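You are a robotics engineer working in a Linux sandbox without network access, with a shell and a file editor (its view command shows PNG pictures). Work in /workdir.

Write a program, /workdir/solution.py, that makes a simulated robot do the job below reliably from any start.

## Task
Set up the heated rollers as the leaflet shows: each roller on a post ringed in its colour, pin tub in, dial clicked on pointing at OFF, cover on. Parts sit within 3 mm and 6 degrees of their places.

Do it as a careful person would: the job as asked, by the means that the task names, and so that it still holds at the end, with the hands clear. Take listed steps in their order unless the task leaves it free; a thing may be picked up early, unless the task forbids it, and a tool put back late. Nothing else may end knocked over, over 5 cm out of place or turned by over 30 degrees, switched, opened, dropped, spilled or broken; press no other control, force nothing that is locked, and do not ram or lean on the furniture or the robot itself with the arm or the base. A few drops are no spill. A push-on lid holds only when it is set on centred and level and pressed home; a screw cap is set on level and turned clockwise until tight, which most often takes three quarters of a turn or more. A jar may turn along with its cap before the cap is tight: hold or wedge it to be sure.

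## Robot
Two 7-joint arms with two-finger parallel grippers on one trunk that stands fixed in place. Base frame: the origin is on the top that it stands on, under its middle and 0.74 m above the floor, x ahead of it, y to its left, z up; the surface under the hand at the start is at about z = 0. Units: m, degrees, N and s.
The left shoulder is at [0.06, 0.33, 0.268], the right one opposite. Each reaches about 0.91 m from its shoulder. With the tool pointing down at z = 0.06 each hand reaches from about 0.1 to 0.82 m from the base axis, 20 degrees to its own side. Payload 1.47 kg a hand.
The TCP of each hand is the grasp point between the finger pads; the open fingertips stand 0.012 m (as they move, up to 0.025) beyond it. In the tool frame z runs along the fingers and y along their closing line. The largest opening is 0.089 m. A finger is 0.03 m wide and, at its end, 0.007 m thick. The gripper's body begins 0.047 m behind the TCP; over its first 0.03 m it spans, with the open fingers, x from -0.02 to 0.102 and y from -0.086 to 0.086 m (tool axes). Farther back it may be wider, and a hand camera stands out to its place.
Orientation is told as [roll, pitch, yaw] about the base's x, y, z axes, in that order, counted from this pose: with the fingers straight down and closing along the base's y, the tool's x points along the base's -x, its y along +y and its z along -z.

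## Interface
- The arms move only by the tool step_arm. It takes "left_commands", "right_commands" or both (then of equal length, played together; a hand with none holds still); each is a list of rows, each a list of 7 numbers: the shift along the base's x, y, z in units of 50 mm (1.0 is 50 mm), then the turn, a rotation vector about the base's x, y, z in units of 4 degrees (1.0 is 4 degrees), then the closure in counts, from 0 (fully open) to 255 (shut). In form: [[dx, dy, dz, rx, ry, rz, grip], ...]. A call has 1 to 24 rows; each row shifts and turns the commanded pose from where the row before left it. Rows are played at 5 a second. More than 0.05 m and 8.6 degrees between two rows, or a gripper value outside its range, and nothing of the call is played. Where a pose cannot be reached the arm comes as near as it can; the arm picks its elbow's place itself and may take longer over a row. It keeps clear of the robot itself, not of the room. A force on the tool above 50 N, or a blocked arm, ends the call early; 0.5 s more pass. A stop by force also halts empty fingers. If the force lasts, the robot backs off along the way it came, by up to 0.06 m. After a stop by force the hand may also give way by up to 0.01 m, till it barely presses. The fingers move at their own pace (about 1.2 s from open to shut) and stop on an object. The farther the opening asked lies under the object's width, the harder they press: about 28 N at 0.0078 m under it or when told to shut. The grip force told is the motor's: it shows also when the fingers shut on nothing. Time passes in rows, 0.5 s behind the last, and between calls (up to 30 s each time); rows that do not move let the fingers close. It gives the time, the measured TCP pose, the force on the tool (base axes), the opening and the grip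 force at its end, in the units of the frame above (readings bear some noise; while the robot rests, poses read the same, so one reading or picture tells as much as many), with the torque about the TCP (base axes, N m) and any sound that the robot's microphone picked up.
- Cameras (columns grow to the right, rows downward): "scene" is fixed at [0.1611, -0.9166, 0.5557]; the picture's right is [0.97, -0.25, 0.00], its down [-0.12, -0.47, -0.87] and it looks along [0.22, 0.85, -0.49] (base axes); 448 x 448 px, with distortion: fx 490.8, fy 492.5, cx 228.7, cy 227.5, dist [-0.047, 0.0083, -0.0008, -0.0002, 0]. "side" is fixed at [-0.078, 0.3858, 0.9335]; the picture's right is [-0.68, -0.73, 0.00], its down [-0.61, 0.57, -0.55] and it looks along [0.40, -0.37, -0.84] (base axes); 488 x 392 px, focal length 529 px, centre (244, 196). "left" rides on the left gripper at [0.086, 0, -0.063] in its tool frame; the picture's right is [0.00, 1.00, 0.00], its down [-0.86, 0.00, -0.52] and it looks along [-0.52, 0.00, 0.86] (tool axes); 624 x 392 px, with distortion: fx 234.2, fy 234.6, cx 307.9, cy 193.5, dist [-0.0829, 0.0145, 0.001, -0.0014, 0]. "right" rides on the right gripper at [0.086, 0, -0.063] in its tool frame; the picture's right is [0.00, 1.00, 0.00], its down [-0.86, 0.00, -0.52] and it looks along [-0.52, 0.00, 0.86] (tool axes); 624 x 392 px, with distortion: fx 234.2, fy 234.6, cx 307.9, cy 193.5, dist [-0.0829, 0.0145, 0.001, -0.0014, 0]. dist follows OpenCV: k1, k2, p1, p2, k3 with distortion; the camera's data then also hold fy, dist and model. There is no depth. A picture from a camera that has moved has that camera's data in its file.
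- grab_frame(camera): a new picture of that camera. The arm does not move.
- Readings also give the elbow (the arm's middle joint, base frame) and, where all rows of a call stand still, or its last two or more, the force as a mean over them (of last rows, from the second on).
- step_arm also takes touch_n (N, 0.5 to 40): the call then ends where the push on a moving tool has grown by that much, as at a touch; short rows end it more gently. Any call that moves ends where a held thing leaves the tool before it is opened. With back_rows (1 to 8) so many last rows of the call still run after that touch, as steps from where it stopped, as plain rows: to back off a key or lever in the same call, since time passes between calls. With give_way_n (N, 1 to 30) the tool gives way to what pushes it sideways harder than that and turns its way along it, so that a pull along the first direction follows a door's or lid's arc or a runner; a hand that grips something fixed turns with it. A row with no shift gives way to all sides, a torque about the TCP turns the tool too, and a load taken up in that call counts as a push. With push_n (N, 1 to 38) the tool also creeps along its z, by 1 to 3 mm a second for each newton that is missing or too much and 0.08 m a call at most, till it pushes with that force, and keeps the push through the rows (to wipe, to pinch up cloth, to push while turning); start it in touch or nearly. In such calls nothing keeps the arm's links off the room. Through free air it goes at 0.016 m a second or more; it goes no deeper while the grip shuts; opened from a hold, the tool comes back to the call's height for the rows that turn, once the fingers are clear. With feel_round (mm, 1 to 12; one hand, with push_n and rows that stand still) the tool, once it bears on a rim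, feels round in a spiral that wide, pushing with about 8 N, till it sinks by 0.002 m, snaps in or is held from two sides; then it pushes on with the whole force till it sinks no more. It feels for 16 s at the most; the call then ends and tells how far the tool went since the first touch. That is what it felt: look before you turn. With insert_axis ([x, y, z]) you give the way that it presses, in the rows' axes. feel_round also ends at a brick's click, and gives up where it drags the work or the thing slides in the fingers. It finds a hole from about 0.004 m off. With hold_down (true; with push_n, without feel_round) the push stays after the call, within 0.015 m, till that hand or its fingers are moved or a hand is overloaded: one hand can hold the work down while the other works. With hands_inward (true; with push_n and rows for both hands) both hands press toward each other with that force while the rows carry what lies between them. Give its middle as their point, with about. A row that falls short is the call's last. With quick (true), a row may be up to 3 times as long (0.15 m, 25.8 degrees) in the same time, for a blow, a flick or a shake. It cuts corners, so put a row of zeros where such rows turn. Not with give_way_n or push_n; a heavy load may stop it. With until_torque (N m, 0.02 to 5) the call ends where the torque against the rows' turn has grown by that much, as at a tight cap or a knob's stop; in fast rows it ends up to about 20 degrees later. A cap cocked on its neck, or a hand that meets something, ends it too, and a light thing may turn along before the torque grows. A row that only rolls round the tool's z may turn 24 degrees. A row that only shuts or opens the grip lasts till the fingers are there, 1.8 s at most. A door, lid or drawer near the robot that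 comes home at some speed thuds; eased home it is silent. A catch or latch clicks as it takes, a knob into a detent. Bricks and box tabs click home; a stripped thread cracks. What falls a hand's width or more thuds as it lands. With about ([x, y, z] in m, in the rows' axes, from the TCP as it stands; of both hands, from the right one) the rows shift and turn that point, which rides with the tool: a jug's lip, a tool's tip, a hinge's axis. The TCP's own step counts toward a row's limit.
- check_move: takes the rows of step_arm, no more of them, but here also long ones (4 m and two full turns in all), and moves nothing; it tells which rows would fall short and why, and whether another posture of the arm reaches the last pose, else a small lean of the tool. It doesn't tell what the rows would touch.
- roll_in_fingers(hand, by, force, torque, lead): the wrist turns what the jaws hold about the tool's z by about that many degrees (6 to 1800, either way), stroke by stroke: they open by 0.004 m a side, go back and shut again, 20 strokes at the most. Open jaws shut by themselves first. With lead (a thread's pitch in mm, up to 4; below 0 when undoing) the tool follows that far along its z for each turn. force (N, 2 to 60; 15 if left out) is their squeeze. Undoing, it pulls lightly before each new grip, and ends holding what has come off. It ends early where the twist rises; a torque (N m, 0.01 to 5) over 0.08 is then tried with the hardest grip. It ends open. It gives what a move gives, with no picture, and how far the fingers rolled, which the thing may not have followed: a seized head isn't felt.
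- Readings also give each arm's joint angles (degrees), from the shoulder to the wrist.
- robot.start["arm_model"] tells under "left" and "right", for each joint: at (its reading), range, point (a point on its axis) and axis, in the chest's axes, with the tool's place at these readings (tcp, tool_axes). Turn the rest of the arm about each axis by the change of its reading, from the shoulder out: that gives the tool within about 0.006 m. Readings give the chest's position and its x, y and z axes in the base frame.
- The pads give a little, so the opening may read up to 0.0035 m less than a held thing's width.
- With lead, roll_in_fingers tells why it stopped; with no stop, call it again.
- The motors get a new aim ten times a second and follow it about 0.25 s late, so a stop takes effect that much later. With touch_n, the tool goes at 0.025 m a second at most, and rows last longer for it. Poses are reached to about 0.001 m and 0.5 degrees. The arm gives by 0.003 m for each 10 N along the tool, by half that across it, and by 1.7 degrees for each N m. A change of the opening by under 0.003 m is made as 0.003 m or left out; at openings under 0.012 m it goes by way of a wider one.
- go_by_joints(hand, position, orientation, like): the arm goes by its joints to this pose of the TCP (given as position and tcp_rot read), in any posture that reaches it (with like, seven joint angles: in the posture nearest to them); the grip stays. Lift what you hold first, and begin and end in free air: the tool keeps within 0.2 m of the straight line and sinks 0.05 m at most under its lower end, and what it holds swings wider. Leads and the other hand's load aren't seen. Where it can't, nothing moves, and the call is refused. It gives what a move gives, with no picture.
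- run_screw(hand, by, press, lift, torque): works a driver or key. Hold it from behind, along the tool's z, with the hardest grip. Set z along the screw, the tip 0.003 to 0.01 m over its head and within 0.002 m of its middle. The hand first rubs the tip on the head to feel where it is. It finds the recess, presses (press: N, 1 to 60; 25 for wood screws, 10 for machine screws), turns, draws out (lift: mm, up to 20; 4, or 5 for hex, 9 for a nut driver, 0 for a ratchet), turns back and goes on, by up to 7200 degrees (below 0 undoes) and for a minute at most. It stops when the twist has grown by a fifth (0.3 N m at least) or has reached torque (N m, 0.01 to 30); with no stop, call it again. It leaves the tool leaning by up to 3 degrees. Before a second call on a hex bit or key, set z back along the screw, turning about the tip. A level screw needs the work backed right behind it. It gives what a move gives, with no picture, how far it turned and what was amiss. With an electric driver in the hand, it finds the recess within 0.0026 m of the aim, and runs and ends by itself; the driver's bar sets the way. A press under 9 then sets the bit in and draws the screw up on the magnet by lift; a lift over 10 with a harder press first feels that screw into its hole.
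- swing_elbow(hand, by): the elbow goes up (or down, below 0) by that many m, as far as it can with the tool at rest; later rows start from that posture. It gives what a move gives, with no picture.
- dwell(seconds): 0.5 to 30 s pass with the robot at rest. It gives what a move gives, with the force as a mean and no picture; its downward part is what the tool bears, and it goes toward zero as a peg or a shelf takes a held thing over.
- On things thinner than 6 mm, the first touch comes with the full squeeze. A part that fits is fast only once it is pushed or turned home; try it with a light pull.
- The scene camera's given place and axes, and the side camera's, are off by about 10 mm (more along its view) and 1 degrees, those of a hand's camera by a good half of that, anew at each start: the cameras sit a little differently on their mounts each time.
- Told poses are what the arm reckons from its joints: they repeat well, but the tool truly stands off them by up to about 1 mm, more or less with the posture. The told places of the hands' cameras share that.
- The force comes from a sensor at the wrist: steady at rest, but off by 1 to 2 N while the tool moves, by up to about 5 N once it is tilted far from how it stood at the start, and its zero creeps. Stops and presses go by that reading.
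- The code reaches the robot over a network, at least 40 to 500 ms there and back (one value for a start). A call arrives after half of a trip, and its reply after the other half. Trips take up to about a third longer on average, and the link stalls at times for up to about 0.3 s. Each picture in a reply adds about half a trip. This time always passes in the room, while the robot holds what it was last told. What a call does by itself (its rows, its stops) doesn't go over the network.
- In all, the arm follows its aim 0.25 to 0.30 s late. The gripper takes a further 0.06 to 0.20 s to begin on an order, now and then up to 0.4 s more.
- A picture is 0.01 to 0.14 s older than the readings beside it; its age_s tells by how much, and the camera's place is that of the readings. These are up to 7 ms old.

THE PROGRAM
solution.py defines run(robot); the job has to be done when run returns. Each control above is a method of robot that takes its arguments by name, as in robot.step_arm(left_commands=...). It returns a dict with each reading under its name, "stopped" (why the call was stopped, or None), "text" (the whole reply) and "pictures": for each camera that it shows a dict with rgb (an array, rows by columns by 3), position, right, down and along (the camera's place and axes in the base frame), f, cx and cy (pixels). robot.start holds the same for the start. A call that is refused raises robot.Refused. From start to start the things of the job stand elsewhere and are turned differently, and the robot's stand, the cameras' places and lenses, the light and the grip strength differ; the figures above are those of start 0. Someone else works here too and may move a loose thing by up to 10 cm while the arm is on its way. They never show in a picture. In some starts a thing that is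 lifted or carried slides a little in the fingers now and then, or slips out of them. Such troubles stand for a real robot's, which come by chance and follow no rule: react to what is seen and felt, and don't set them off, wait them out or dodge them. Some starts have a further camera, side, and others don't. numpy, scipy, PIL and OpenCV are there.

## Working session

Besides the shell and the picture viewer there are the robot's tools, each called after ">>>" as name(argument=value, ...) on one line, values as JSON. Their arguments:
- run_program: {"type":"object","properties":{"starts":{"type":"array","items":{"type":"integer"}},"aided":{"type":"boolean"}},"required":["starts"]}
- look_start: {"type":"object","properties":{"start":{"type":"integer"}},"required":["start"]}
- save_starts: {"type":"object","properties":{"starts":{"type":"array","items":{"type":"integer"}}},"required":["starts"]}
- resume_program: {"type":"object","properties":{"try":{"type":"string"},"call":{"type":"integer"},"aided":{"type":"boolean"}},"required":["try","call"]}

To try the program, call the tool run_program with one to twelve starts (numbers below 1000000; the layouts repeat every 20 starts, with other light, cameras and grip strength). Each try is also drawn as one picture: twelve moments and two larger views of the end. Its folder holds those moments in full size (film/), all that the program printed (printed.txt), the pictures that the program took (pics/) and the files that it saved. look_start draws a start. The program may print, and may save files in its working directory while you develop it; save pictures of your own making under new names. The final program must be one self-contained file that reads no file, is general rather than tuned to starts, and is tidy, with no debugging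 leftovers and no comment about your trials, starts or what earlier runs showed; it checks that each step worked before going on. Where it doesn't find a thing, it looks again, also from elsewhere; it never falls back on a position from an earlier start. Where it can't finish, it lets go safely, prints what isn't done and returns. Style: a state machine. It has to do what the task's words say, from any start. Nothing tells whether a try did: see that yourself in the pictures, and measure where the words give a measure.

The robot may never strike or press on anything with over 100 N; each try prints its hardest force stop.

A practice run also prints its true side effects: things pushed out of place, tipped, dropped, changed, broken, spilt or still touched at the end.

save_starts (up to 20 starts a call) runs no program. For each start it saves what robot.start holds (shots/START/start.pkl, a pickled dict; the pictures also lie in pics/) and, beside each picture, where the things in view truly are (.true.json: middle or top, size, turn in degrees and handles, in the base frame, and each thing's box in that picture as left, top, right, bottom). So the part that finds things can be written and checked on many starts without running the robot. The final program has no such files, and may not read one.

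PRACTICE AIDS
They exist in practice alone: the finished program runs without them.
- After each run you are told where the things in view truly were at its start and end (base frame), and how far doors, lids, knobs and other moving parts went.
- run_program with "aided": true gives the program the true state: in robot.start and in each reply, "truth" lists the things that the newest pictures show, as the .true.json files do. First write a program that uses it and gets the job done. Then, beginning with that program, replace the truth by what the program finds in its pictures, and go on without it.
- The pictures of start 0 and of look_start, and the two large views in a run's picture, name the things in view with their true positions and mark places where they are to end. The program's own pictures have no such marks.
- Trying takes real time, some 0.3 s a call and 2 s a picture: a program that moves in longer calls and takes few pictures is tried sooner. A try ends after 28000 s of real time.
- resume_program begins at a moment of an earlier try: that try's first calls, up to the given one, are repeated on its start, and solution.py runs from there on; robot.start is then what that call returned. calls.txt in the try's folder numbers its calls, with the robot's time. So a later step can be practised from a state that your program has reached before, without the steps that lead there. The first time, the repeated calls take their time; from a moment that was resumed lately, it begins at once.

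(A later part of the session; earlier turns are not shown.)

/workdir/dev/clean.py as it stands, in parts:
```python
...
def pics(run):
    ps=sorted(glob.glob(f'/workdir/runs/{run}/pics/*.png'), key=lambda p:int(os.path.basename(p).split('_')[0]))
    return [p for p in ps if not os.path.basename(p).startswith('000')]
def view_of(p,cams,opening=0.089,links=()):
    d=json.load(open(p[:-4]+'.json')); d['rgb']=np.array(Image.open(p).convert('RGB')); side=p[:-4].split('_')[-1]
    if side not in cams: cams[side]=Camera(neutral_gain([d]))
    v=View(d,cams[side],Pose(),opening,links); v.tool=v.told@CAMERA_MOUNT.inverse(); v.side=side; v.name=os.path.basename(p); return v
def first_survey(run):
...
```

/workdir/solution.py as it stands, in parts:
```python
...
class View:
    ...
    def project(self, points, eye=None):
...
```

>>> run_program(starts=[4001,4023,4044,4068,4091,4112,4134,4155,4178,4199,4207,4233])

```text
start 4001: the program ran to its end; ended at 786 s after 501 calls; force stops 0; side effects: none; picture: runs/036_start4001/film.png
truly, at the start (base frame, m): roller heater middle [0.343, -0.087, 0.051], turned -87.0 degrees; pink hair roller middle [0.422, 0.35, 0.042], turned -90.0 degrees; pink hair roller middle [0.312, 0.226, 0.042], turned -134.0 degrees; pink hair roller middle [0.285, 0.36, 0.042], turned 35.0 degrees; purple hair roller middle [0.43, 0.256, 0.042], turned 107.0 degrees; purple hair roller middle [0.404, 0.131, 0.042], turned 30.0 degrees; purple hair roller middle [0.258, 0.284, 0.042], turned -90.0 degrees; purple hair roller middle [0.239, 0.176, 0.042], turned 125.0 degrees; teal hair roller middle [0.42, 0.197, 0.042], turned -171.0 degrees; teal hair roller middle [0.36, 0.346, 0.042], turned -19.0 degrees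; teal hair roller middle [0.32, 0.103, 0.033], turned 115.0 degrees; teal hair roller middle [0.376, 0.265, 0.042], turned -80.0 degrees; pin tub middle [0.245, -0.331, 0.033], turned -90.0 degrees; roller cover middle [0.399, -0.401, 0.065], turned -90.0 degrees; heat dial middle [0.266, -0.447, 0.017], turned 161.0 degrees; roller set leaflet middle [0.61, -0.075, 0.133], turned -90.0 degrees
truly, at the end (base frame, m): roller heater middle [0.343, -0.087, 0.051], turned -87.0 degrees; pink hair roller middle [0.397, -0.043, 0.084], turned -148.0 degrees; pink hair roller middle [0.401, -0.112, 0.084], turned -109.0 degrees; pink hair roller middle [0.394, 0.028, 0.084], turned -12.0 degrees; purple hair roller middle [0.335, 0.038, 0.084], turned 84.0 degrees; purple hair roller middle [0.337, -0.018, 0.084], turned 1.0 degrees; purple hair roller middle [0.341, -0.073, 0.084], turned -172.0 degrees; purple hair roller middle [0.344, -0.129, 0.084], turned 105.0 degrees; teal hair roller middle [0.279, 0.035, 0.084], turned 128.0 degrees; teal hair roller middle [0.282, -0.021, 0.084], turned -110.0 degrees; teal hair roller middle [0.287, -0.132, 0.084], turned -63.0 degrees; teal hair roller middle [0.285, -0.077, 0.084], turned -84.0 degrees; pin tub middle [0.402, -0.208, 0.067], turned -51.0 degrees; roller cover middle [0.342, -0.047, 0.099], turned -87.0 degrees; heat dial middle [0.3, -0.214, 0.051], turned -87.0 degrees; pink t-shirt middle [0.388, 0.531, 0.048], its own corners (two of the hem, then the upper outer ends) [[0.379, 0.625, 0.008], [0.407, 0.521, 0.006], [0.259, 0.612, 0.016], [0.447, 0.6, 0.005]], the middle of its top edge [0.355, 0.421, 0.008], 12% lying open
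The heated rollers are set up.

start 4023: the program ran to its end; ended at 937 s after 532 calls; force stops 0; side effects: none; picture: runs/036_start4023/film.png
truly, at the start (base frame, m): roller heater middle [0.262, -0.154, 0.051], turned -4.0 degrees; pink hair roller middle [0.422, 0.25, 0.042], turned -90.0 degrees; pink hair roller middle [0.362, 0.144, 0.042], turned 2.0 degrees; pink hair roller middle [0.178, 0.252, 0.019], turned -91.0 degrees; purple hair roller middle [0.422, 0.184, 0.042], turned -90.0 degrees; purple hair roller middle [0.387, 0.051, 0.042], turned -67.0 degrees; purple hair roller middle [0.258, 0.184, 0.042], turned -90.0 degrees; purple hair roller middle [0.261, 0.071, 0.042], turned 3.0 degrees; teal hair roller middle [0.412, 0.137, 0.042], turned 75.0 degrees; teal hair roller middle [0.33, 0.261, 0.042], turned -41.0 degrees; teal hair roller middle [0.32, 0.05, 0.042], turned 31.0 degrees; teal hair roller middle [0.348, 0.208, 0.042], turned 147.0 degrees; pin tub middle [0.243, -0.457, 0.033], turned -168.0 degrees; roller cover middle [0.399, -0.501, 0.065], turned -90.0 degrees; heat dial middle [0.267, -0.56, 0.017], turned -56.0 degrees; roller set leaflet middle [0.61, -0.175, 0.133], turned -90.0 degrees
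truly, at the end (base frame, m): roller heater middle [0.262, -0.154, 0.051], turned -4.0 degrees; pink hair roller middle [0.154, -0.091, 0.084], turned -67.0 degrees; pink hair roller middle [0.223, -0.096, 0.084], turned -63.0 degrees; pink hair roller middle [0.293, -0.1, 0.084], turned 25.0 degrees; purple hair roller middle [0.192, -0.153, 0.084], turned -96.0 degrees; purple hair roller middle [0.304, -0.159, 0.084], turned -110.0 degrees; purple hair roller middle [0.136, -0.149, 0.084], turned -86.0 degrees; purple hair roller middle [0.248, -0.156, 0.084], turned 9.0 degrees; teal hair roller middle [0.188, -0.208, 0.084], turned -86.0 degrees; teal hair roller middle [0.245, -0.212, 0.084], turned -151.0 degrees; teal hair roller middle [0.3, -0.216, 0.084], turned -30.0 degrees; teal hair roller middle [0.132, -0.205, 0.084], turned -24.0 degrees; pin tub middle [0.389, -0.11, 0.067], turned -97.0 degrees; roller cover middle [0.221, -0.152, 0.099], turned -4.0 degrees; heat dial middle [0.382, -0.212, 0.051], turned -5.0 degrees; pink t-shirt middle [0.388, 0.431, 0.048], its own corners (two of the hem, then the upper outer ends) [[0.38, 0.525, 0.008], [0.407, 0.421, 0.006], [0.259, 0.511, 0.016], [0.448, 0.5, 0.005]], the middle of its top edge [0.355, 0.32, 0.008], 12% lying open
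The heated rollers are set up.

start 4044: the program ran to its end; ended at 923 s after 583 calls; force stops 0; side effects: none; picture: runs/036_start4044/film.png
truly, at the start (base frame, m): roller heater middle [0.275, -0.138, 0.051], turned 0.0 degrees; pink hair roller middle [0.499, 0.291, 0.019], turned 88.0 degrees; pink hair roller middle [0.322, 0.182, 0.042], turned -37.0 degrees; pink hair roller middle [0.189, 0.281, 0.019], turned -84.0 degrees; purple hair roller middle [0.392, 0.241, 0.042], turned 44.0 degrees; purple hair roller middle [0.422, 0.102, 0.042], turned -90.0 degrees; purple hair roller middle [0.258, 0.234, 0.042], turned -90.0 degrees; purple hair roller middle [0.167, 0.09, 0.034], turned -83.0 degrees; teal hair roller middle [0.399, 0.178, 0.042], turned -113.0 degrees; teal hair roller middle [0.324, 0.301, 0.042], turned -130.0 degrees; teal hair roller middle [0.356, 0.083, 0.042], turned 123.0 degrees; teal hair roller middle [0.31, 0.252, 0.042], turned 100.0 degrees; pin tub middle [0.244, -0.396, 0.033], turned -172.0 degrees; roller cover middle [0.399, -0.451, 0.065], turned -90.0 degrees; heat dial middle [0.236, -0.555, 0.017], turned 116.0 degrees; roller board middle [0.34, 0.201, 0.004], turned -90.0 degrees
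truly, at the end (base frame, m): roller heater middle [0.275, -0.138, 0.051], turned 0.0 degrees; pink hair roller middle [0.233, -0.081, 0.084], turned -163.0 degrees; pink hair roller middle [0.163, -0.081, 0.084], turned -127.0 degrees; pink hair roller middle [0.302, -0.082, 0.084], turned -64.0 degrees; purple hair roller middle [0.149, -0.139, 0.084], turned 35.0 degrees; purple hair roller middle [0.317, -0.14, 0.084], turned -134.0 degrees; purple hair roller middle [0.204, -0.139, 0.084], turned -46.0 degrees; purple hair roller middle [0.261, -0.14, 0.084], turned -133.0 degrees; teal hair roller middle [0.148, -0.196, 0.084], turned -137.0 degrees; teal hair roller middle [0.204, -0.196, 0.084], turned 170.0 degrees; teal hair roller middle [0.261, -0.196, 0.084], turned 87.0 degrees; teal hair roller middle [0.317, -0.196, 0.084], turned 124.0 degrees; pin tub middle [0.398, -0.086, 0.067], turned -108.0 degrees; roller cover middle [0.234, -0.138, 0.099], turned 0.0 degrees; heat dial middle [0.398, -0.188, 0.051], turned 0.0 degrees; pink t-shirt middle [0.388, 0.481, 0.048], its own corners (two of the hem, then the upper outer ends) [[0.38, 0.575, 0.008], [0.407, 0.471, 0.006], [0.259, 0.561, 0.016], [0.448, 0.55, 0.005]], the middle of its top edge [0.356, 0.37, 0.008], 12% lying open
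grasp: the fingers did not close on the dial
The heated rollers are set up.

start 4068: the program ran to its end; ended at 897 s after 578 calls; force stops 0; side effects: none; picture: runs/036_start4068/film.png
truly, at the start (base frame, m): roller heater middle [0.338, -0.185, 0.051], turned -88.0 degrees; pink hair roller middle [0.403, 0.257, 0.042], turned 5.0 degrees; pink hair roller middle [0.358, 0.102, 0.042], turned 1.0 degrees; pink hair roller middle [0.283, 0.251, 0.042], turned 75.0 degrees; purple hair roller middle [0.496, 0.199, 0.016], turned -100.0 degrees; purple hair roller middle [0.424, 0.085, 0.042], turned -128.0 degrees; purple hair roller middle [0.191, 0.197, 0.016], turned 90.0 degrees; purple hair roller middle [0.2, 0.089, 0.034], turned -175.0 degrees; teal hair roller middle [0.438, 0.135, 0.042], turned 5.0 degrees; teal hair roller middle [0.34, 0.25, 0.042], turned -90.0 degrees; teal hair roller middle [0.354, 0.053, 0.042], turned 144.0 degrees; teal hair roller middle [0.356, 0.173, 0.042], turned -36.0 degrees; pin tub middle [0.24, -0.476, 0.033], turned -78.0 degrees; roller cover middle [0.399, -0.501, 0.065], turned -90.0 degrees; heat dial middle [0.241, -0.557, 0.017], turned 18.0 degrees; roller set leaflet middle [0.61, -0.175, 0.133], turned -90.0 degrees
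truly, at the end (base frame, m): roller heater middle [0.338, -0.185, 0.051], turned -88.0 degrees; pink hair roller middle [0.392, -0.142, 0.084], turned -6.0 degrees; pink hair roller middle [0.395, -0.211, 0.084], turned 9.0 degrees; pink hair roller middle [0.39, -0.071, 0.084], turned 5.0 degrees; purple hair roller middle [0.338, -0.227, 0.084], turned -130.0 degrees; purple hair roller middle [0.334, -0.115, 0.084], turned -137.0 degrees; purple hair roller middle [0.335, -0.171, 0.084], turned 107.0 degrees; purple hair roller middle [0.331, -0.06, 0.084], turned 174.0 degrees; teal hair roller middle [0.277, -0.118, 0.084], turned -71.0 degrees; teal hair roller middle [0.279, -0.174, 0.084], turned -101.0 degrees; teal hair roller middle [0.281, -0.23, 0.084], turned 81.0 degrees; teal hair roller middle [0.275, -0.061, 0.084], turned -45.0 degrees; pin tub middle [0.395, -0.307, 0.067], turned -29.0 degrees; roller cover middle [0.337, -0.144, 0.099], turned -88.0 degrees; heat dial middle [0.293, -0.311, 0.051], turned -89.0 degrees; pink t-shirt middle [0.388, 0.431, 0.048], its own corners (two of the hem, then the upper outer ends) [[0.38, 0.525, 0.008], [0.407, 0.421, 0.006], [0.259, 0.511, 0.016], [0.448, 0.5, 0.005]], the middle of its top edge [0.355, 0.32, 0.008], 12% lying open
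approach: the pin tub is not to be seen where it was
The heated rollers are set up.

start 4091: the program ran to its end; ended at 1060 s after 588 calls; force stops 0; side effects: none; picture: runs/036_start4091/film.png
truly, at the start (base frame, m): roller heater middle [0.295, -0.092, 0.051], turned -14.0 degrees; pink hair roller middle [0.422, 0.35, 0.042], turned -90.0 degrees; pink hair roller middle [0.36, 0.218, 0.042], turned -73.0 degrees; pink hair roller middle [0.258, 0.35, 0.042], turned -90.0 degrees; purple hair roller middle [0.398, 0.281, 0.042], turned -120.0 degrees; purple hair roller middle [0.44, 0.142, 0.042], turned 90.0 degrees; purple hair roller middle [0.183, 0.291, 0.016], turned 88.0 degrees; purple hair roller middle [0.265, 0.184, 0.042], turned -86.0 degrees; teal hair roller middle [0.45, 0.22, 0.042], turned -118.0 degrees; teal hair roller middle [0.342, 0.335, 0.042], turned -99.0 degrees; teal hair roller middle [0.351, 0.09, 0.012], turned -3.0 degrees; teal hair roller middle [0.333, 0.276, 0.042], turned -138.0 degrees; pin tub middle [0.254, -0.286, 0.033], turned -11.0 degrees; roller cover middle [0.429, -0.414, 0.065], turned 9.0 degrees; heat dial middle [0.252, -0.367, 0.017], turned -91.0 degrees; roller set leaflet middle [0.61, -0.075, 0.133], turned -90.0 degrees
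truly, at the end (base frame, m): roller heater middle [0.295, -0.092, 0.051], turned -14.0 degrees; pink hair roller middle [0.267, -0.028, 0.084], turned 159.0 degrees; pink hair roller middle [0.2, -0.011, 0.084], turned -161.0 degrees; pink hair roller middle [0.335, -0.045, 0.084], turned -148.0 degrees; purple hair roller middle [0.172, -0.064, 0.084], turned -124.0 degrees; purple hair roller middle [0.226, -0.077, 0.084], turned 93.0 degrees; purple hair roller middle [0.335, -0.104, 0.084], turned 24.0 degrees; purple hair roller middle [0.281, -0.091, 0.084], turned -137.0 degrees; teal hair roller middle [0.213, -0.132, 0.084], turned -130.0 degrees; teal hair roller middle [0.322, -0.158, 0.084], turned -112.0 degrees; teal hair roller middle [0.158, -0.117, 0.084], turned 88.0 degrees; teal hair roller middle [0.267, -0.145, 0.084], turned 118.0 degrees; pin tub middle [0.427, -0.071, 0.067], turned 45.0 degrees; roller cover middle [0.255, -0.081, 0.099], turned -14.0 degrees; heat dial middle [0.403, -0.171, 0.051], turned -15.0 degrees; pink t-shirt middle [0.388, 0.531, 0.048], its own corners (two of the hem, then the upper outer ends) [[0.38, 0.625, 0.008], [0.407, 0.521, 0.006], [0.259, 0.611, 0.016], [0.448, 0.6, 0.005]], the middle of its top edge [0.356, 0.42, 0.008], 12% lying open
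approach: the pink roller is not to be seen where it was
The heated rollers are set up.

start 4112: the program ran to its end; ended at 758 s after 511 calls; force stops 0; side effects: none; picture: runs/036_start4112/film.png
truly, at the start (base frame, m): roller heater middle [0.34, -0.128, 0.051], turned -95.0 degrees; pink hair roller middle [0.422, 0.3, 0.042], turned -90.0 degrees; pink hair roller middle [0.343, 0.186, 0.042], turned 74.0 degrees; pink hair roller middle [0.258, 0.3, 0.042], turned -90.0 degrees; purple hair roller middle [0.454, 0.224, 0.042], turned 26.0 degrees; purple hair roller middle [0.499, 0.086, 0.016], turned -90.0 degrees; purple hair roller middle [0.304, 0.246, 0.042], turned 11.0 degrees; purple hair roller middle [0.195, 0.153, 0.034], turned -168.0 degrees; teal hair roller middle [0.409, 0.163, 0.042], turned -38.0 degrees; teal hair roller middle [0.32, 0.315, 0.042], turned 135.0 degrees; teal hair roller middle [0.34, 0.102, 0.042], turned -90.0 degrees; teal hair roller middle [0.375, 0.241, 0.042], turned 166.0 degrees; pin tub middle [0.245, -0.386, 0.033], turned -90.0 degrees; roller cover middle [0.399, -0.457, 0.065], turned -90.0 degrees; heat dial middle [0.261, -0.486, 0.017], turned -98.0 degrees; roller board middle [0.34, 0.201, 0.004], turned -90.0 degrees
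truly, at the end (base frame, m): roller heater middle [0.34, -0.128, 0.051], turned -95.0 degrees; pink hair roller middle [0.4, -0.091, 0.084], turned -110.0 degrees; pink hair roller middle [0.393, -0.161, 0.084], turned 0.0 degrees; pink hair roller middle [0.405, -0.021, 0.084], turned -128.0 degrees; purple hair roller middle [0.35, -0.002, 0.084], turned 20.0 degrees; purple hair roller middle [0.335, -0.169, 0.084], turned 31.0 degrees; purple hair roller middle [0.339, -0.114, 0.084], turned -1.0 degrees; purple hair roller middle [0.344, -0.058, 0.084], turned 147.0 degrees; teal hair roller middle [0.284, -0.108, 0.084], turned -80.0 degrees; teal hair roller middle [0.294, 0.003, 0.084], turned 58.0 degrees; teal hair roller middle [0.279, -0.165, 0.084], turned -145.0 degrees; teal hair roller middle [0.289, -0.053, 0.084], turned 99.0 degrees; pin tub middle [0.382, -0.256, 0.067], turned -94.0 degrees; roller cover middle [0.344, -0.087, 0.099], turned -95.0 degrees; heat dial middle [0.279, -0.247, 0.051], turned -96.0 degrees; pink t-shirt middle [0.388, 0.481, 0.048], its own corners (two of the hem, then the upper outer ends) [[0.379, 0.575, 0.008], [0.407, 0.471, 0.006], [0.259, 0.562, 0.016], [0.447, 0.55, 0.005]], the middle of its top edge [0.355, 0.371, 0.008], 12% lying open
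The heated rollers are set up.

start 4134: the program ran to its end; ended at 739 s after 507 calls; force stops 0; side effects: none; picture: runs/036_start4134/film.png
truly, at the start (base frame, m): roller heater middle [0.236, -0.073, 0.051], turned -95.0 degrees; pink hair roller middle [0.349, 0.349, 0.042], turned 149.0 degrees; pink hair roller middle [0.317, 0.219, 0.042], turned -9.0 degrees; pink hair roller middle [0.208, 0.35, 0.042], turned -90.0 degrees; purple hair roller middle [0.447, 0.291, 0.016], turned -86.0 degrees; purple hair roller middle [0.337, 0.157, 0.042], turned -127.0 degrees; purple hair roller middle [0.208, 0.284, 0.042], turned -90.0 degrees; purple hair roller middle [0.104, 0.151, 0.034], turned -166.0 degrees; teal hair roller middle [0.372, 0.218, 0.042], turned -90.0 degrees; teal hair roller middle [0.289, 0.387, 0.04], turned -80.0 degrees; teal hair roller middle [0.256, 0.141, 0.042], turned -10.0 degrees; teal hair roller middle [0.278, 0.308, 0.042], turned -122.0 degrees; pin tub middle [0.173, -0.383, 0.033], turned 129.0 degrees; roller cover middle [0.349, -0.401, 0.065], turned -90.0 degrees; heat dial middle [0.17, -0.456, 0.017], turned -101.0 degrees; roller set leaflet middle [0.558, -0.036, 0.133], turned -91.0 degrees
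truly, at the end (base frame, m): roller heater middle [0.236, -0.073, 0.051], turned -95.0 degrees; pink hair roller middle [0.295, -0.036, 0.084], turned 90.0 degrees; pink hair roller middle [0.289, -0.106, 0.084], turned -60.0 degrees; pink hair roller middle [0.302, 0.034, 0.084], turned -143.0 degrees; purple hair roller middle [0.231, -0.115, 0.084], turned 28.0 degrees; purple hair roller middle [0.235, -0.059, 0.084], turned -131.0 degrees; purple hair roller middle [0.245, 0.053, 0.084], turned -156.0 degrees; purple hair roller middle [0.24, -0.004, 0.084], turned -175.0 degrees; teal hair roller middle [0.19, 0.057, 0.084], turned -106.0 degrees; teal hair roller middle [0.175, -0.11, 0.084], turned 4.0 degrees; teal hair roller middle [0.184, 0.002, 0.084], turned -50.0 degrees; teal hair roller middle [0.18, -0.054, 0.084], turned 170.0 degrees; pin tub middle [0.278, -0.201, 0.067], turned 163.0 degrees; roller cover middle [0.24, -0.032, 0.099], turned -95.0 degrees; heat dial middle [0.175, -0.192, 0.051], turned -95.0 degrees; pink t-shirt middle [0.338, 0.531, 0.048], its own corners (two of the hem, then the upper outer ends) [[0.329, 0.626, 0.008], [0.357, 0.521, 0.006], [0.209, 0.612, 0.016], [0.397, 0.6, 0.005]], the middle of its top edge [0.305, 0.421, 0.008], 12% lying open
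The heated rollers are set up.

start 4155: the program ran to its end; ended at 804 s after 531 calls; force stops 0; side effects: none; picture: runs/036_start4155/film.png
truly, at the start (base frame, m): roller heater middle [0.299, -0.071, 0.051], turned -177.0 degrees; pink hair roller middle [0.422, 0.35, 0.042], turned -90.0 degrees; pink hair roller middle [0.34, 0.218, 0.042], turned -90.0 degrees; pink hair roller middle [0.258, 0.35, 0.042], turned -90.0 degrees; purple hair roller middle [0.422, 0.284, 0.042], turned -90.0 degrees; purple hair roller middle [0.438, 0.077, 0.016], turned -149.0 degrees; purple hair roller middle [0.258, 0.284, 0.042], turned -90.0 degrees; purple hair roller middle [0.258, 0.152, 0.042], turned -90.0 degrees; teal hair roller middle [0.451, 0.222, 0.042], turned -43.0 degrees; teal hair roller middle [0.34, 0.35, 0.042], turned -90.0 degrees; teal hair roller middle [0.328, 0.127, 0.042], turned 70.0 degrees; teal hair roller middle [0.344, 0.266, 0.042], turned -1.0 degrees; pin tub middle [0.223, -0.318, 0.033], turned -47.0 degrees; roller cover middle [0.451, -0.413, 0.065], turned 175.0 degrees; heat dial middle [0.234, -0.496, 0.017], turned 46.0 degrees; roller set leaflet middle [0.603, -0.049, 0.133], turned -90.0 degrees
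truly, at the end (base frame, m): roller heater middle [0.299, -0.071, 0.051], turned -177.0 degrees; pink hair roller middle [0.414, -0.12, 0.084], turned 167.0 degrees; pink hair roller middle [0.274, -0.129, 0.084], turned -119.0 degrees; pink hair roller middle [0.344, -0.124, 0.084], turned -163.0 degrees; purple hair roller middle [0.425, -0.062, 0.084], turned -94.0 degrees; purple hair roller middle [0.257, -0.071, 0.084], turned -61.0 degrees; purple hair roller middle [0.369, -0.065, 0.084], turned -80.0 degrees; purple hair roller middle [0.312, -0.068, 0.084], turned -140.0 degrees; teal hair roller middle [0.309, -0.012, 0.084], turned -114.0 degrees; teal hair roller middle [0.365, -0.008, 0.084], turned -94.0 degrees; teal hair roller middle [0.254, -0.015, 0.084], turned 59.0 degrees; teal hair roller middle [0.421, -0.006, 0.084], turned -66.0 degrees; pin tub middle [0.179, -0.13, 0.067], turned 8.0 degrees; roller cover middle [0.342, -0.068, 0.099], turned -177.0 degrees; heat dial middle [0.172, -0.028, 0.051], turned -178.0 degrees; pink t-shirt middle [0.388, 0.531, 0.048], its own corners (two of the hem, then the upper outer ends) [[0.38, 0.625, 0.008], [0.407, 0.521, 0.006], [0.259, 0.611, 0.016], [0.448, 0.6, 0.005]], the middle of its top edge [0.356, 0.42, 0.008], 12% lying open
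The heated rollers are set up.

start 4178: the program ran to its end; ended at 850 s after 545 calls; force stops 0; side effects: none; picture: runs/036_start4178/film.png
truly, at the start (base frame, m): roller heater middle [0.278, 0.033, 0.051], turned 158.0 degrees; pink hair roller middle [0.448, 0.436, 0.042], turned -15.0 degrees; pink hair roller middle [0.316, 0.337, 0.042], turned 87.0 degrees; pink hair roller middle [0.276, 0.467, 0.042], turned 154.0 degrees; purple hair roller middle [0.422, 0.384, 0.042], turned -90.0 degrees; purple hair roller middle [0.422, 0.252, 0.042], turned -90.0 degrees; purple hair roller middle [0.258, 0.384, 0.042], turned -90.0 degrees; purple hair roller middle [0.186, 0.284, 0.016], turned -84.0 degrees; teal hair roller middle [0.422, 0.318, 0.042], turned -90.0 degrees; teal hair roller middle [0.34, 0.45, 0.042], turned -90.0 degrees; teal hair roller middle [0.31, 0.188, 0.012], turned -177.0 degrees; teal hair roller middle [0.35, 0.393, 0.042], turned 38.0 degrees; pin tub middle [0.26, -0.179, 0.033], turned 171.0 degrees; roller cover middle [0.399, -0.301, 0.065], turned -90.0 degrees; heat dial middle [0.232, -0.271, 0.017], turned 164.0 degrees; roller set leaflet middle [0.612, 0.073, 0.133], turned -89.0 degrees
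truly, at the end (base frame, m): roller heater middle [0.278, 0.033, 0.051], turned 158.0 degrees; pink hair roller middle [0.362, -0.06, 0.084], turned -142.0 degrees; pink hair roller middle [0.231, -0.009, 0.084], turned 27.0 degrees; pink hair roller middle [0.296, -0.034, 0.084], turned 73.0 degrees; purple hair roller middle [0.396, -0.011, 0.084], turned -149.0 degrees; purple hair roller middle [0.343, 0.009, 0.084], turned -156.0 degrees; purple hair roller middle [0.291, 0.03, 0.084], turned -152.0 degrees; purple hair roller middle [0.239, 0.051, 0.084], turned 29.0 degrees; teal hair roller middle [0.364, 0.061, 0.084], turned -127.0 degrees; teal hair roller middle [0.417, 0.041, 0.084], turned 150.0 degrees; teal hair roller middle [0.259, 0.103, 0.084], turned 180.0 degrees; teal hair roller middle [0.311, 0.082, 0.084], turned 20.0 degrees; pin tub middle [0.143, 0.03, 0.067], turned -148.0 degrees; roller cover middle [0.318, 0.018, 0.099], turned -22.0 degrees; heat dial middle [0.181, 0.125, 0.051], turned 159.0 degrees; pink t-shirt middle [0.388, 0.631, 0.048], its own corners (two of the hem, then the upper outer ends) [[0.379, 0.725, 0.008], [0.407, 0.621, 0.006], [0.259, 0.712, 0.016], [0.447, 0.7, 0.005]], the middle of its top edge [0.355, 0.521, 0.008], 12% lying open
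The heated rollers are set up.

start 4199: the program ran to its end; ended at 1959 s after 978 calls; force stops 0; side effects: none; picture: runs/036_start4199/film.png
truly, at the start (base frame, m): roller heater middle [0.386, 0.026, 0.051], turned 92.0 degrees; pink hair roller middle [0.422, 0.45, 0.042], turned -90.0 degrees; pink hair roller middle [0.331, 0.311, 0.042], turned 53.0 degrees; pink hair roller middle [0.287, 0.456, 0.042], turned 1.0 degrees; purple hair roller middle [0.402, 0.339, 0.042], turned -19.0 degrees; purple hair roller middle [0.448, 0.263, 0.042], turned 112.0 degrees; purple hair roller middle [0.258, 0.384, 0.042], turned -90.0 degrees; purple hair roller middle [0.243, 0.27, 0.042], turned 47.0 degrees; teal hair roller middle [0.497, 0.319, 0.012], turned -84.0 degrees; teal hair roller middle [0.34, 0.45, 0.042], turned -90.0 degrees; teal hair roller middle [0.316, 0.24, 0.042], turned -170.0 degrees; teal hair roller middle [0.324, 0.407, 0.042], turned -30.0 degrees; pin tub middle [0.223, -0.178, 0.033], turned 149.0 degrees; roller cover middle [0.399, -0.301, 0.065], turned -90.0 degrees; heat dial middle [0.247, -0.343, 0.017], turned -43.0 degrees; pink t-shirt middle [0.388, 0.631, 0.048], its own corners (two of the hem, then the upper outer ends) [[0.38, 0.725, 0.008], [0.407, 0.621, 0.006], [0.259, 0.711, 0.016], [0.448, 0.7, 0.005]], the middle of its top edge [0.356, 0.52, 0.008], 12% lying open
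truly, at the end (base frame, m): roller heater middle [0.386, 0.026, 0.051], turned 92.0 degrees; pink hair roller middle [0.329, 0.052, 0.084], turned -91.0 degrees; pink hair roller middle [0.335, -0.089, 0.084], turned -11.0 degrees; pink hair roller middle [0.332, -0.019, 0.084], turned -8.0 degrees; purple hair roller middle [0.389, 0.012, 0.084], turned -62.0 degrees; purple hair roller middle [0.386, 0.068, 0.084], turned 55.0 degrees; purple hair roller middle [0.393, -0.1, 0.084], turned 150.0 degrees; purple hair roller middle [0.391, -0.044, 0.084], turned 8.0 degrees; teal hair roller middle [0.442, 0.07, 0.084], turned 167.0 degrees; teal hair roller middle [0.445, 0.015, 0.084], turned 160.0 degrees; teal hair roller middle [0.45, -0.098, 0.084], turned 144.0 degrees; teal hair roller middle [0.447, -0.041, 0.084], turned -144.0 degrees; pin tub middle [0.163, -0.161, 0.024], turned 43.0 degrees; roller cover middle [0.399, -0.301, 0.065], turned -90.0 degrees; heat dial middle [0.247, -0.343, 0.017], turned -43.0 degrees; pink t-shirt middle [0.388, 0.631, 0.048], its own corners (two of the hem, then the upper outer ends) [[0.38, 0.725, 0.008], [0.407, 0.621, 0.006], [0.259, 0.711, 0.016], [0.448, 0.7, 0.005]], the middle of its top edge [0.356, 0.52, 0.008], 12% lying open
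carry: the left arm was stopped on its way (stopped (left hand): the held thing left the tool; the commanded pose is now the measured one)
carry: the left hand did not arrive (stopped in row 4 (left hand): the held thing left the tool; the commanded pose is now the measured one)
choose_harder: no pin tub is to be seen
choose_harder: no pin tub is to be seen
choose_harder: no pin tub is to be seen
choose_harder: no pin tub is to be seen
choose_harder: no pin tub is to be seen
choose_harder: no pin tub is to be seen
choose_harder: no pin tub is to be seen
choose_harder: no pin tub is to be seen
choose_harder: no pin tub is to be seen
choose_harder: no pin tub is to be seen
choose_harder: no pin tub is to be seen
choose_harder: no pin tub is to be seen
choose_harder: no pin tub is to be seen
Not done: pin tub, dial, cover

start 4207: the program ran to its end; ended at 757 s after 493 calls; force stops 0; side effects: none; picture: runs/036_start4207/film.png
truly, at the start (base frame, m): roller heater middle [0.256, 0.04, 0.051], turned -90.0 degrees; pink hair roller middle [0.422, 0.45, 0.042], turned -90.0 degrees; pink hair roller middle [0.34, 0.318, 0.042], turned -90.0 degrees; pink hair roller middle [0.273, 0.435, 0.042], turned -92.0 degrees; purple hair roller middle [0.429, 0.395, 0.042], turned -173.0 degrees; purple hair roller middle [0.427, 0.23, 0.042], turned 20.0 degrees; purple hair roller middle [0.258, 0.384, 0.042], turned -90.0 degrees; purple hair roller middle [0.125, 0.251, 0.034], turned -55.0 degrees; teal hair roller middle [0.398, 0.333, 0.042], turned -81.0 degrees; teal hair roller middle [0.34, 0.45, 0.042], turned -90.0 degrees; teal hair roller middle [0.346, 0.273, 0.042], turned 86.0 degrees; teal hair roller middle [0.35,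 0.388, 0.042], turned 127.0 degrees; pin tub middle [0.208, -0.186, 0.031], turned -110.0 degrees; roller cover middle [0.399, -0.301, 0.065], turned -90.0 degrees; heat dial middle [0.26, -0.365, 0.017], turned -164.0 degrees; roller set leaflet middle [0.602, 0.06, 0.133], turned -85.0 degrees
truly, at the end (base frame, m): roller heater middle [0.256, 0.04, 0.051], turned -90.0 degrees; pink hair roller middle [0.312, 0.082, 0.084], turned -99.0 degrees; pink hair roller middle [0.311, 0.152, 0.084], turned -96.0 degrees; pink hair roller middle [0.313, 0.012, 0.084], turned -157.0 degrees; purple hair roller middle [0.254, 0.053, 0.084], turned 144.0 degrees; purple hair roller middle [0.254, 0.11, 0.084], turned -19.0 degrees; purple hair roller middle [0.254, -0.003, 0.084], turned 180.0 degrees; purple hair roller middle [0.253, 0.166, 0.084], turned -1.0 degrees; teal hair roller middle [0.199, -0.003, 0.084], turned -85.0 degrees; teal hair roller middle [0.197, 0.109, 0.084], turned -111.0 degrees; teal hair roller middle [0.197, 0.165, 0.084], turned 82.0 degrees; teal hair roller middle [0.198, 0.053, 0.084], turned 40.0 degrees; pin tub middle [0.31, -0.083, 0.067], turned -168.0 degrees; roller cover middle [0.256, 0.081, 0.099], turned -90.0 degrees; heat dial middle [0.207, -0.085, 0.051], turned -91.0 degrees; pink t-shirt middle [0.388, 0.631, 0.048], its own corners (two of the hem, then the upper outer ends) [[0.38, 0.725, 0.008], [0.407, 0.621, 0.006], [0.259, 0.711, 0.016], [0.448, 0.7, 0.005]], the middle of its top edge [0.356, 0.52, 0.008], 12% lying open
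The heated rollers are set up.

start 4233: the program ran to its end; ended at 996 s after 600 calls; force stops 0; side effects: none; picture: runs/036_start4233/film.png
truly, at the start (base frame, m): roller heater middle [0.282, -0.067, 0.051], turned 3.0 degrees; pink hair roller middle [0.392, 0.363, 0.042], turned 148.0 degrees; pink hair roller middle [0.34, 0.218, 0.042], turned -90.0 degrees; pink hair roller middle [0.238, 0.365, 0.042], turned -143.0 degrees; purple hair roller middle [0.407, 0.282, 0.042], turned 95.0 degrees; purple hair roller middle [0.451, 0.161, 0.042], turned 108.0 degrees; purple hair roller middle [0.258, 0.284, 0.042], turned -90.0 degrees; purple hair roller middle [0.151, 0.143, 0.034], turned -30.0 degrees; teal hair roller middle [0.498, 0.227, 0.012], turned 93.0 degrees; teal hair roller middle [0.315, 0.369, 0.042], turned -122.0 degrees; teal hair roller middle [0.375, 0.169, 0.042], turned -91.0 degrees; teal hair roller middle [0.317, 0.288, 0.042], turned -91.0 degrees; pin tub middle [0.236, -0.363, 0.033], turned 171.0 degrees; roller cover middle [0.399, -0.401, 0.065], turned -90.0 degrees; heat dial middle [0.272, -0.456, 0.017], turned -8.0 degrees; pink t-shirt middle [0.388, 0.531, 0.048], its own corners (two of the hem, then the upper outer ends) [[0.379, 0.625, 0.008], [0.407, 0.521, 0.006], [0.259, 0.612, 0.016], [0.447, 0.6, 0.005]], the middle of its top edge [0.355, 0.421, 0.008], 12% lying open
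truly, at the end (base frame, m): roller heater middle [0.282, -0.067, 0.051], turned 3.0 degrees; pink hair roller middle [0.237, -0.014, 0.084], turned 68.0 degrees; pink hair roller middle [0.307, -0.01, 0.084], turned -124.0 degrees; pink hair roller middle [0.167, -0.018, 0.084], turned -114.0 degrees; purple hair roller middle [0.324, -0.067, 0.084], turned 62.0 degrees; purple hair roller middle [0.212, -0.073, 0.084], turned 23.0 degrees; purple hair roller middle [0.268, -0.07, 0.084], turned -70.0 degrees; purple hair roller middle [0.156, -0.076, 0.084], turned -38.0 degrees; teal hair roller middle [0.327, -0.123, 0.084], turned -140.0 degrees; teal hair roller middle [0.159, -0.132, 0.084], turned -77.0 degrees; teal hair roller middle [0.271, -0.126, 0.084], turned -120.0 degrees; teal hair roller middle [0.215, -0.129, 0.084], turned -143.0 degrees; pin tub middle [0.403, -0.008, 0.067], turned -123.0 degrees; roller cover middle [0.241, -0.068, 0.099], turned 3.0 degrees; heat dial middle [0.408, -0.11, 0.051], turned 3.0 degrees; pink t-shirt middle [0.388, 0.531, 0.048], its own corners (two of the hem, then the upper outer ends) [[0.379, 0.625, 0.008], [0.407, 0.521, 0.006], [0.259, 0.612, 0.016], [0.447, 0.6, 0.005]], the middle of its top edge [0.355, 0.421, 0.008], 12% lying open
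carry: there is no way to carry the dial
The heated rollers are set up.
```

```bash
cd /workdir/dev; cp ../solution.py final_036.py; cp -r src src_bak13; cat > t86.py <<'E'
from clean import *
run='036_start4199'
V,w,cams=first_survey(run)
P=pics(run); print(len(P)); ims=[]
c=np.array([0.163,-0.161,0.024])
for p in P[-45:]:
    v=view_of(p,cams,0.058); u=v.project(c[None])[0]
    if 0<u[0]<624 and 0<u[1]<392:
        im=cv2.copyMakeBorder(v.rgb[...,::-1].copy(),60,60,60,60,cv2.BORDER_CONSTANT)[int(u[1]):int(u[1])+120,int(u[0]):int(u[0])+120]
        im=cv2.resize(im,(240,240),interpolation=cv2.INTER_CUBIC); cv2.putText(im,v.name,(3,14),0,0.5,(0,255,0),1); ims.append(im)
while len(ims)%7: ims.append(np.zeros_like(ims[0]))
cv2.imwrite('/workdir/view/tub4199.png',np.vstack([np.hstack(ims[i:i+7]) for i in range(0,len(ims),7)]))
E
python t86.py; grep -n "WORK_LOW\b.*=" src/*.py
```

```text
247
src/50_parts.py:7:WORK_LOW, WORK_HIGH = np.array([0.03, -0.68]), np.array([0.68, 0.68])
```

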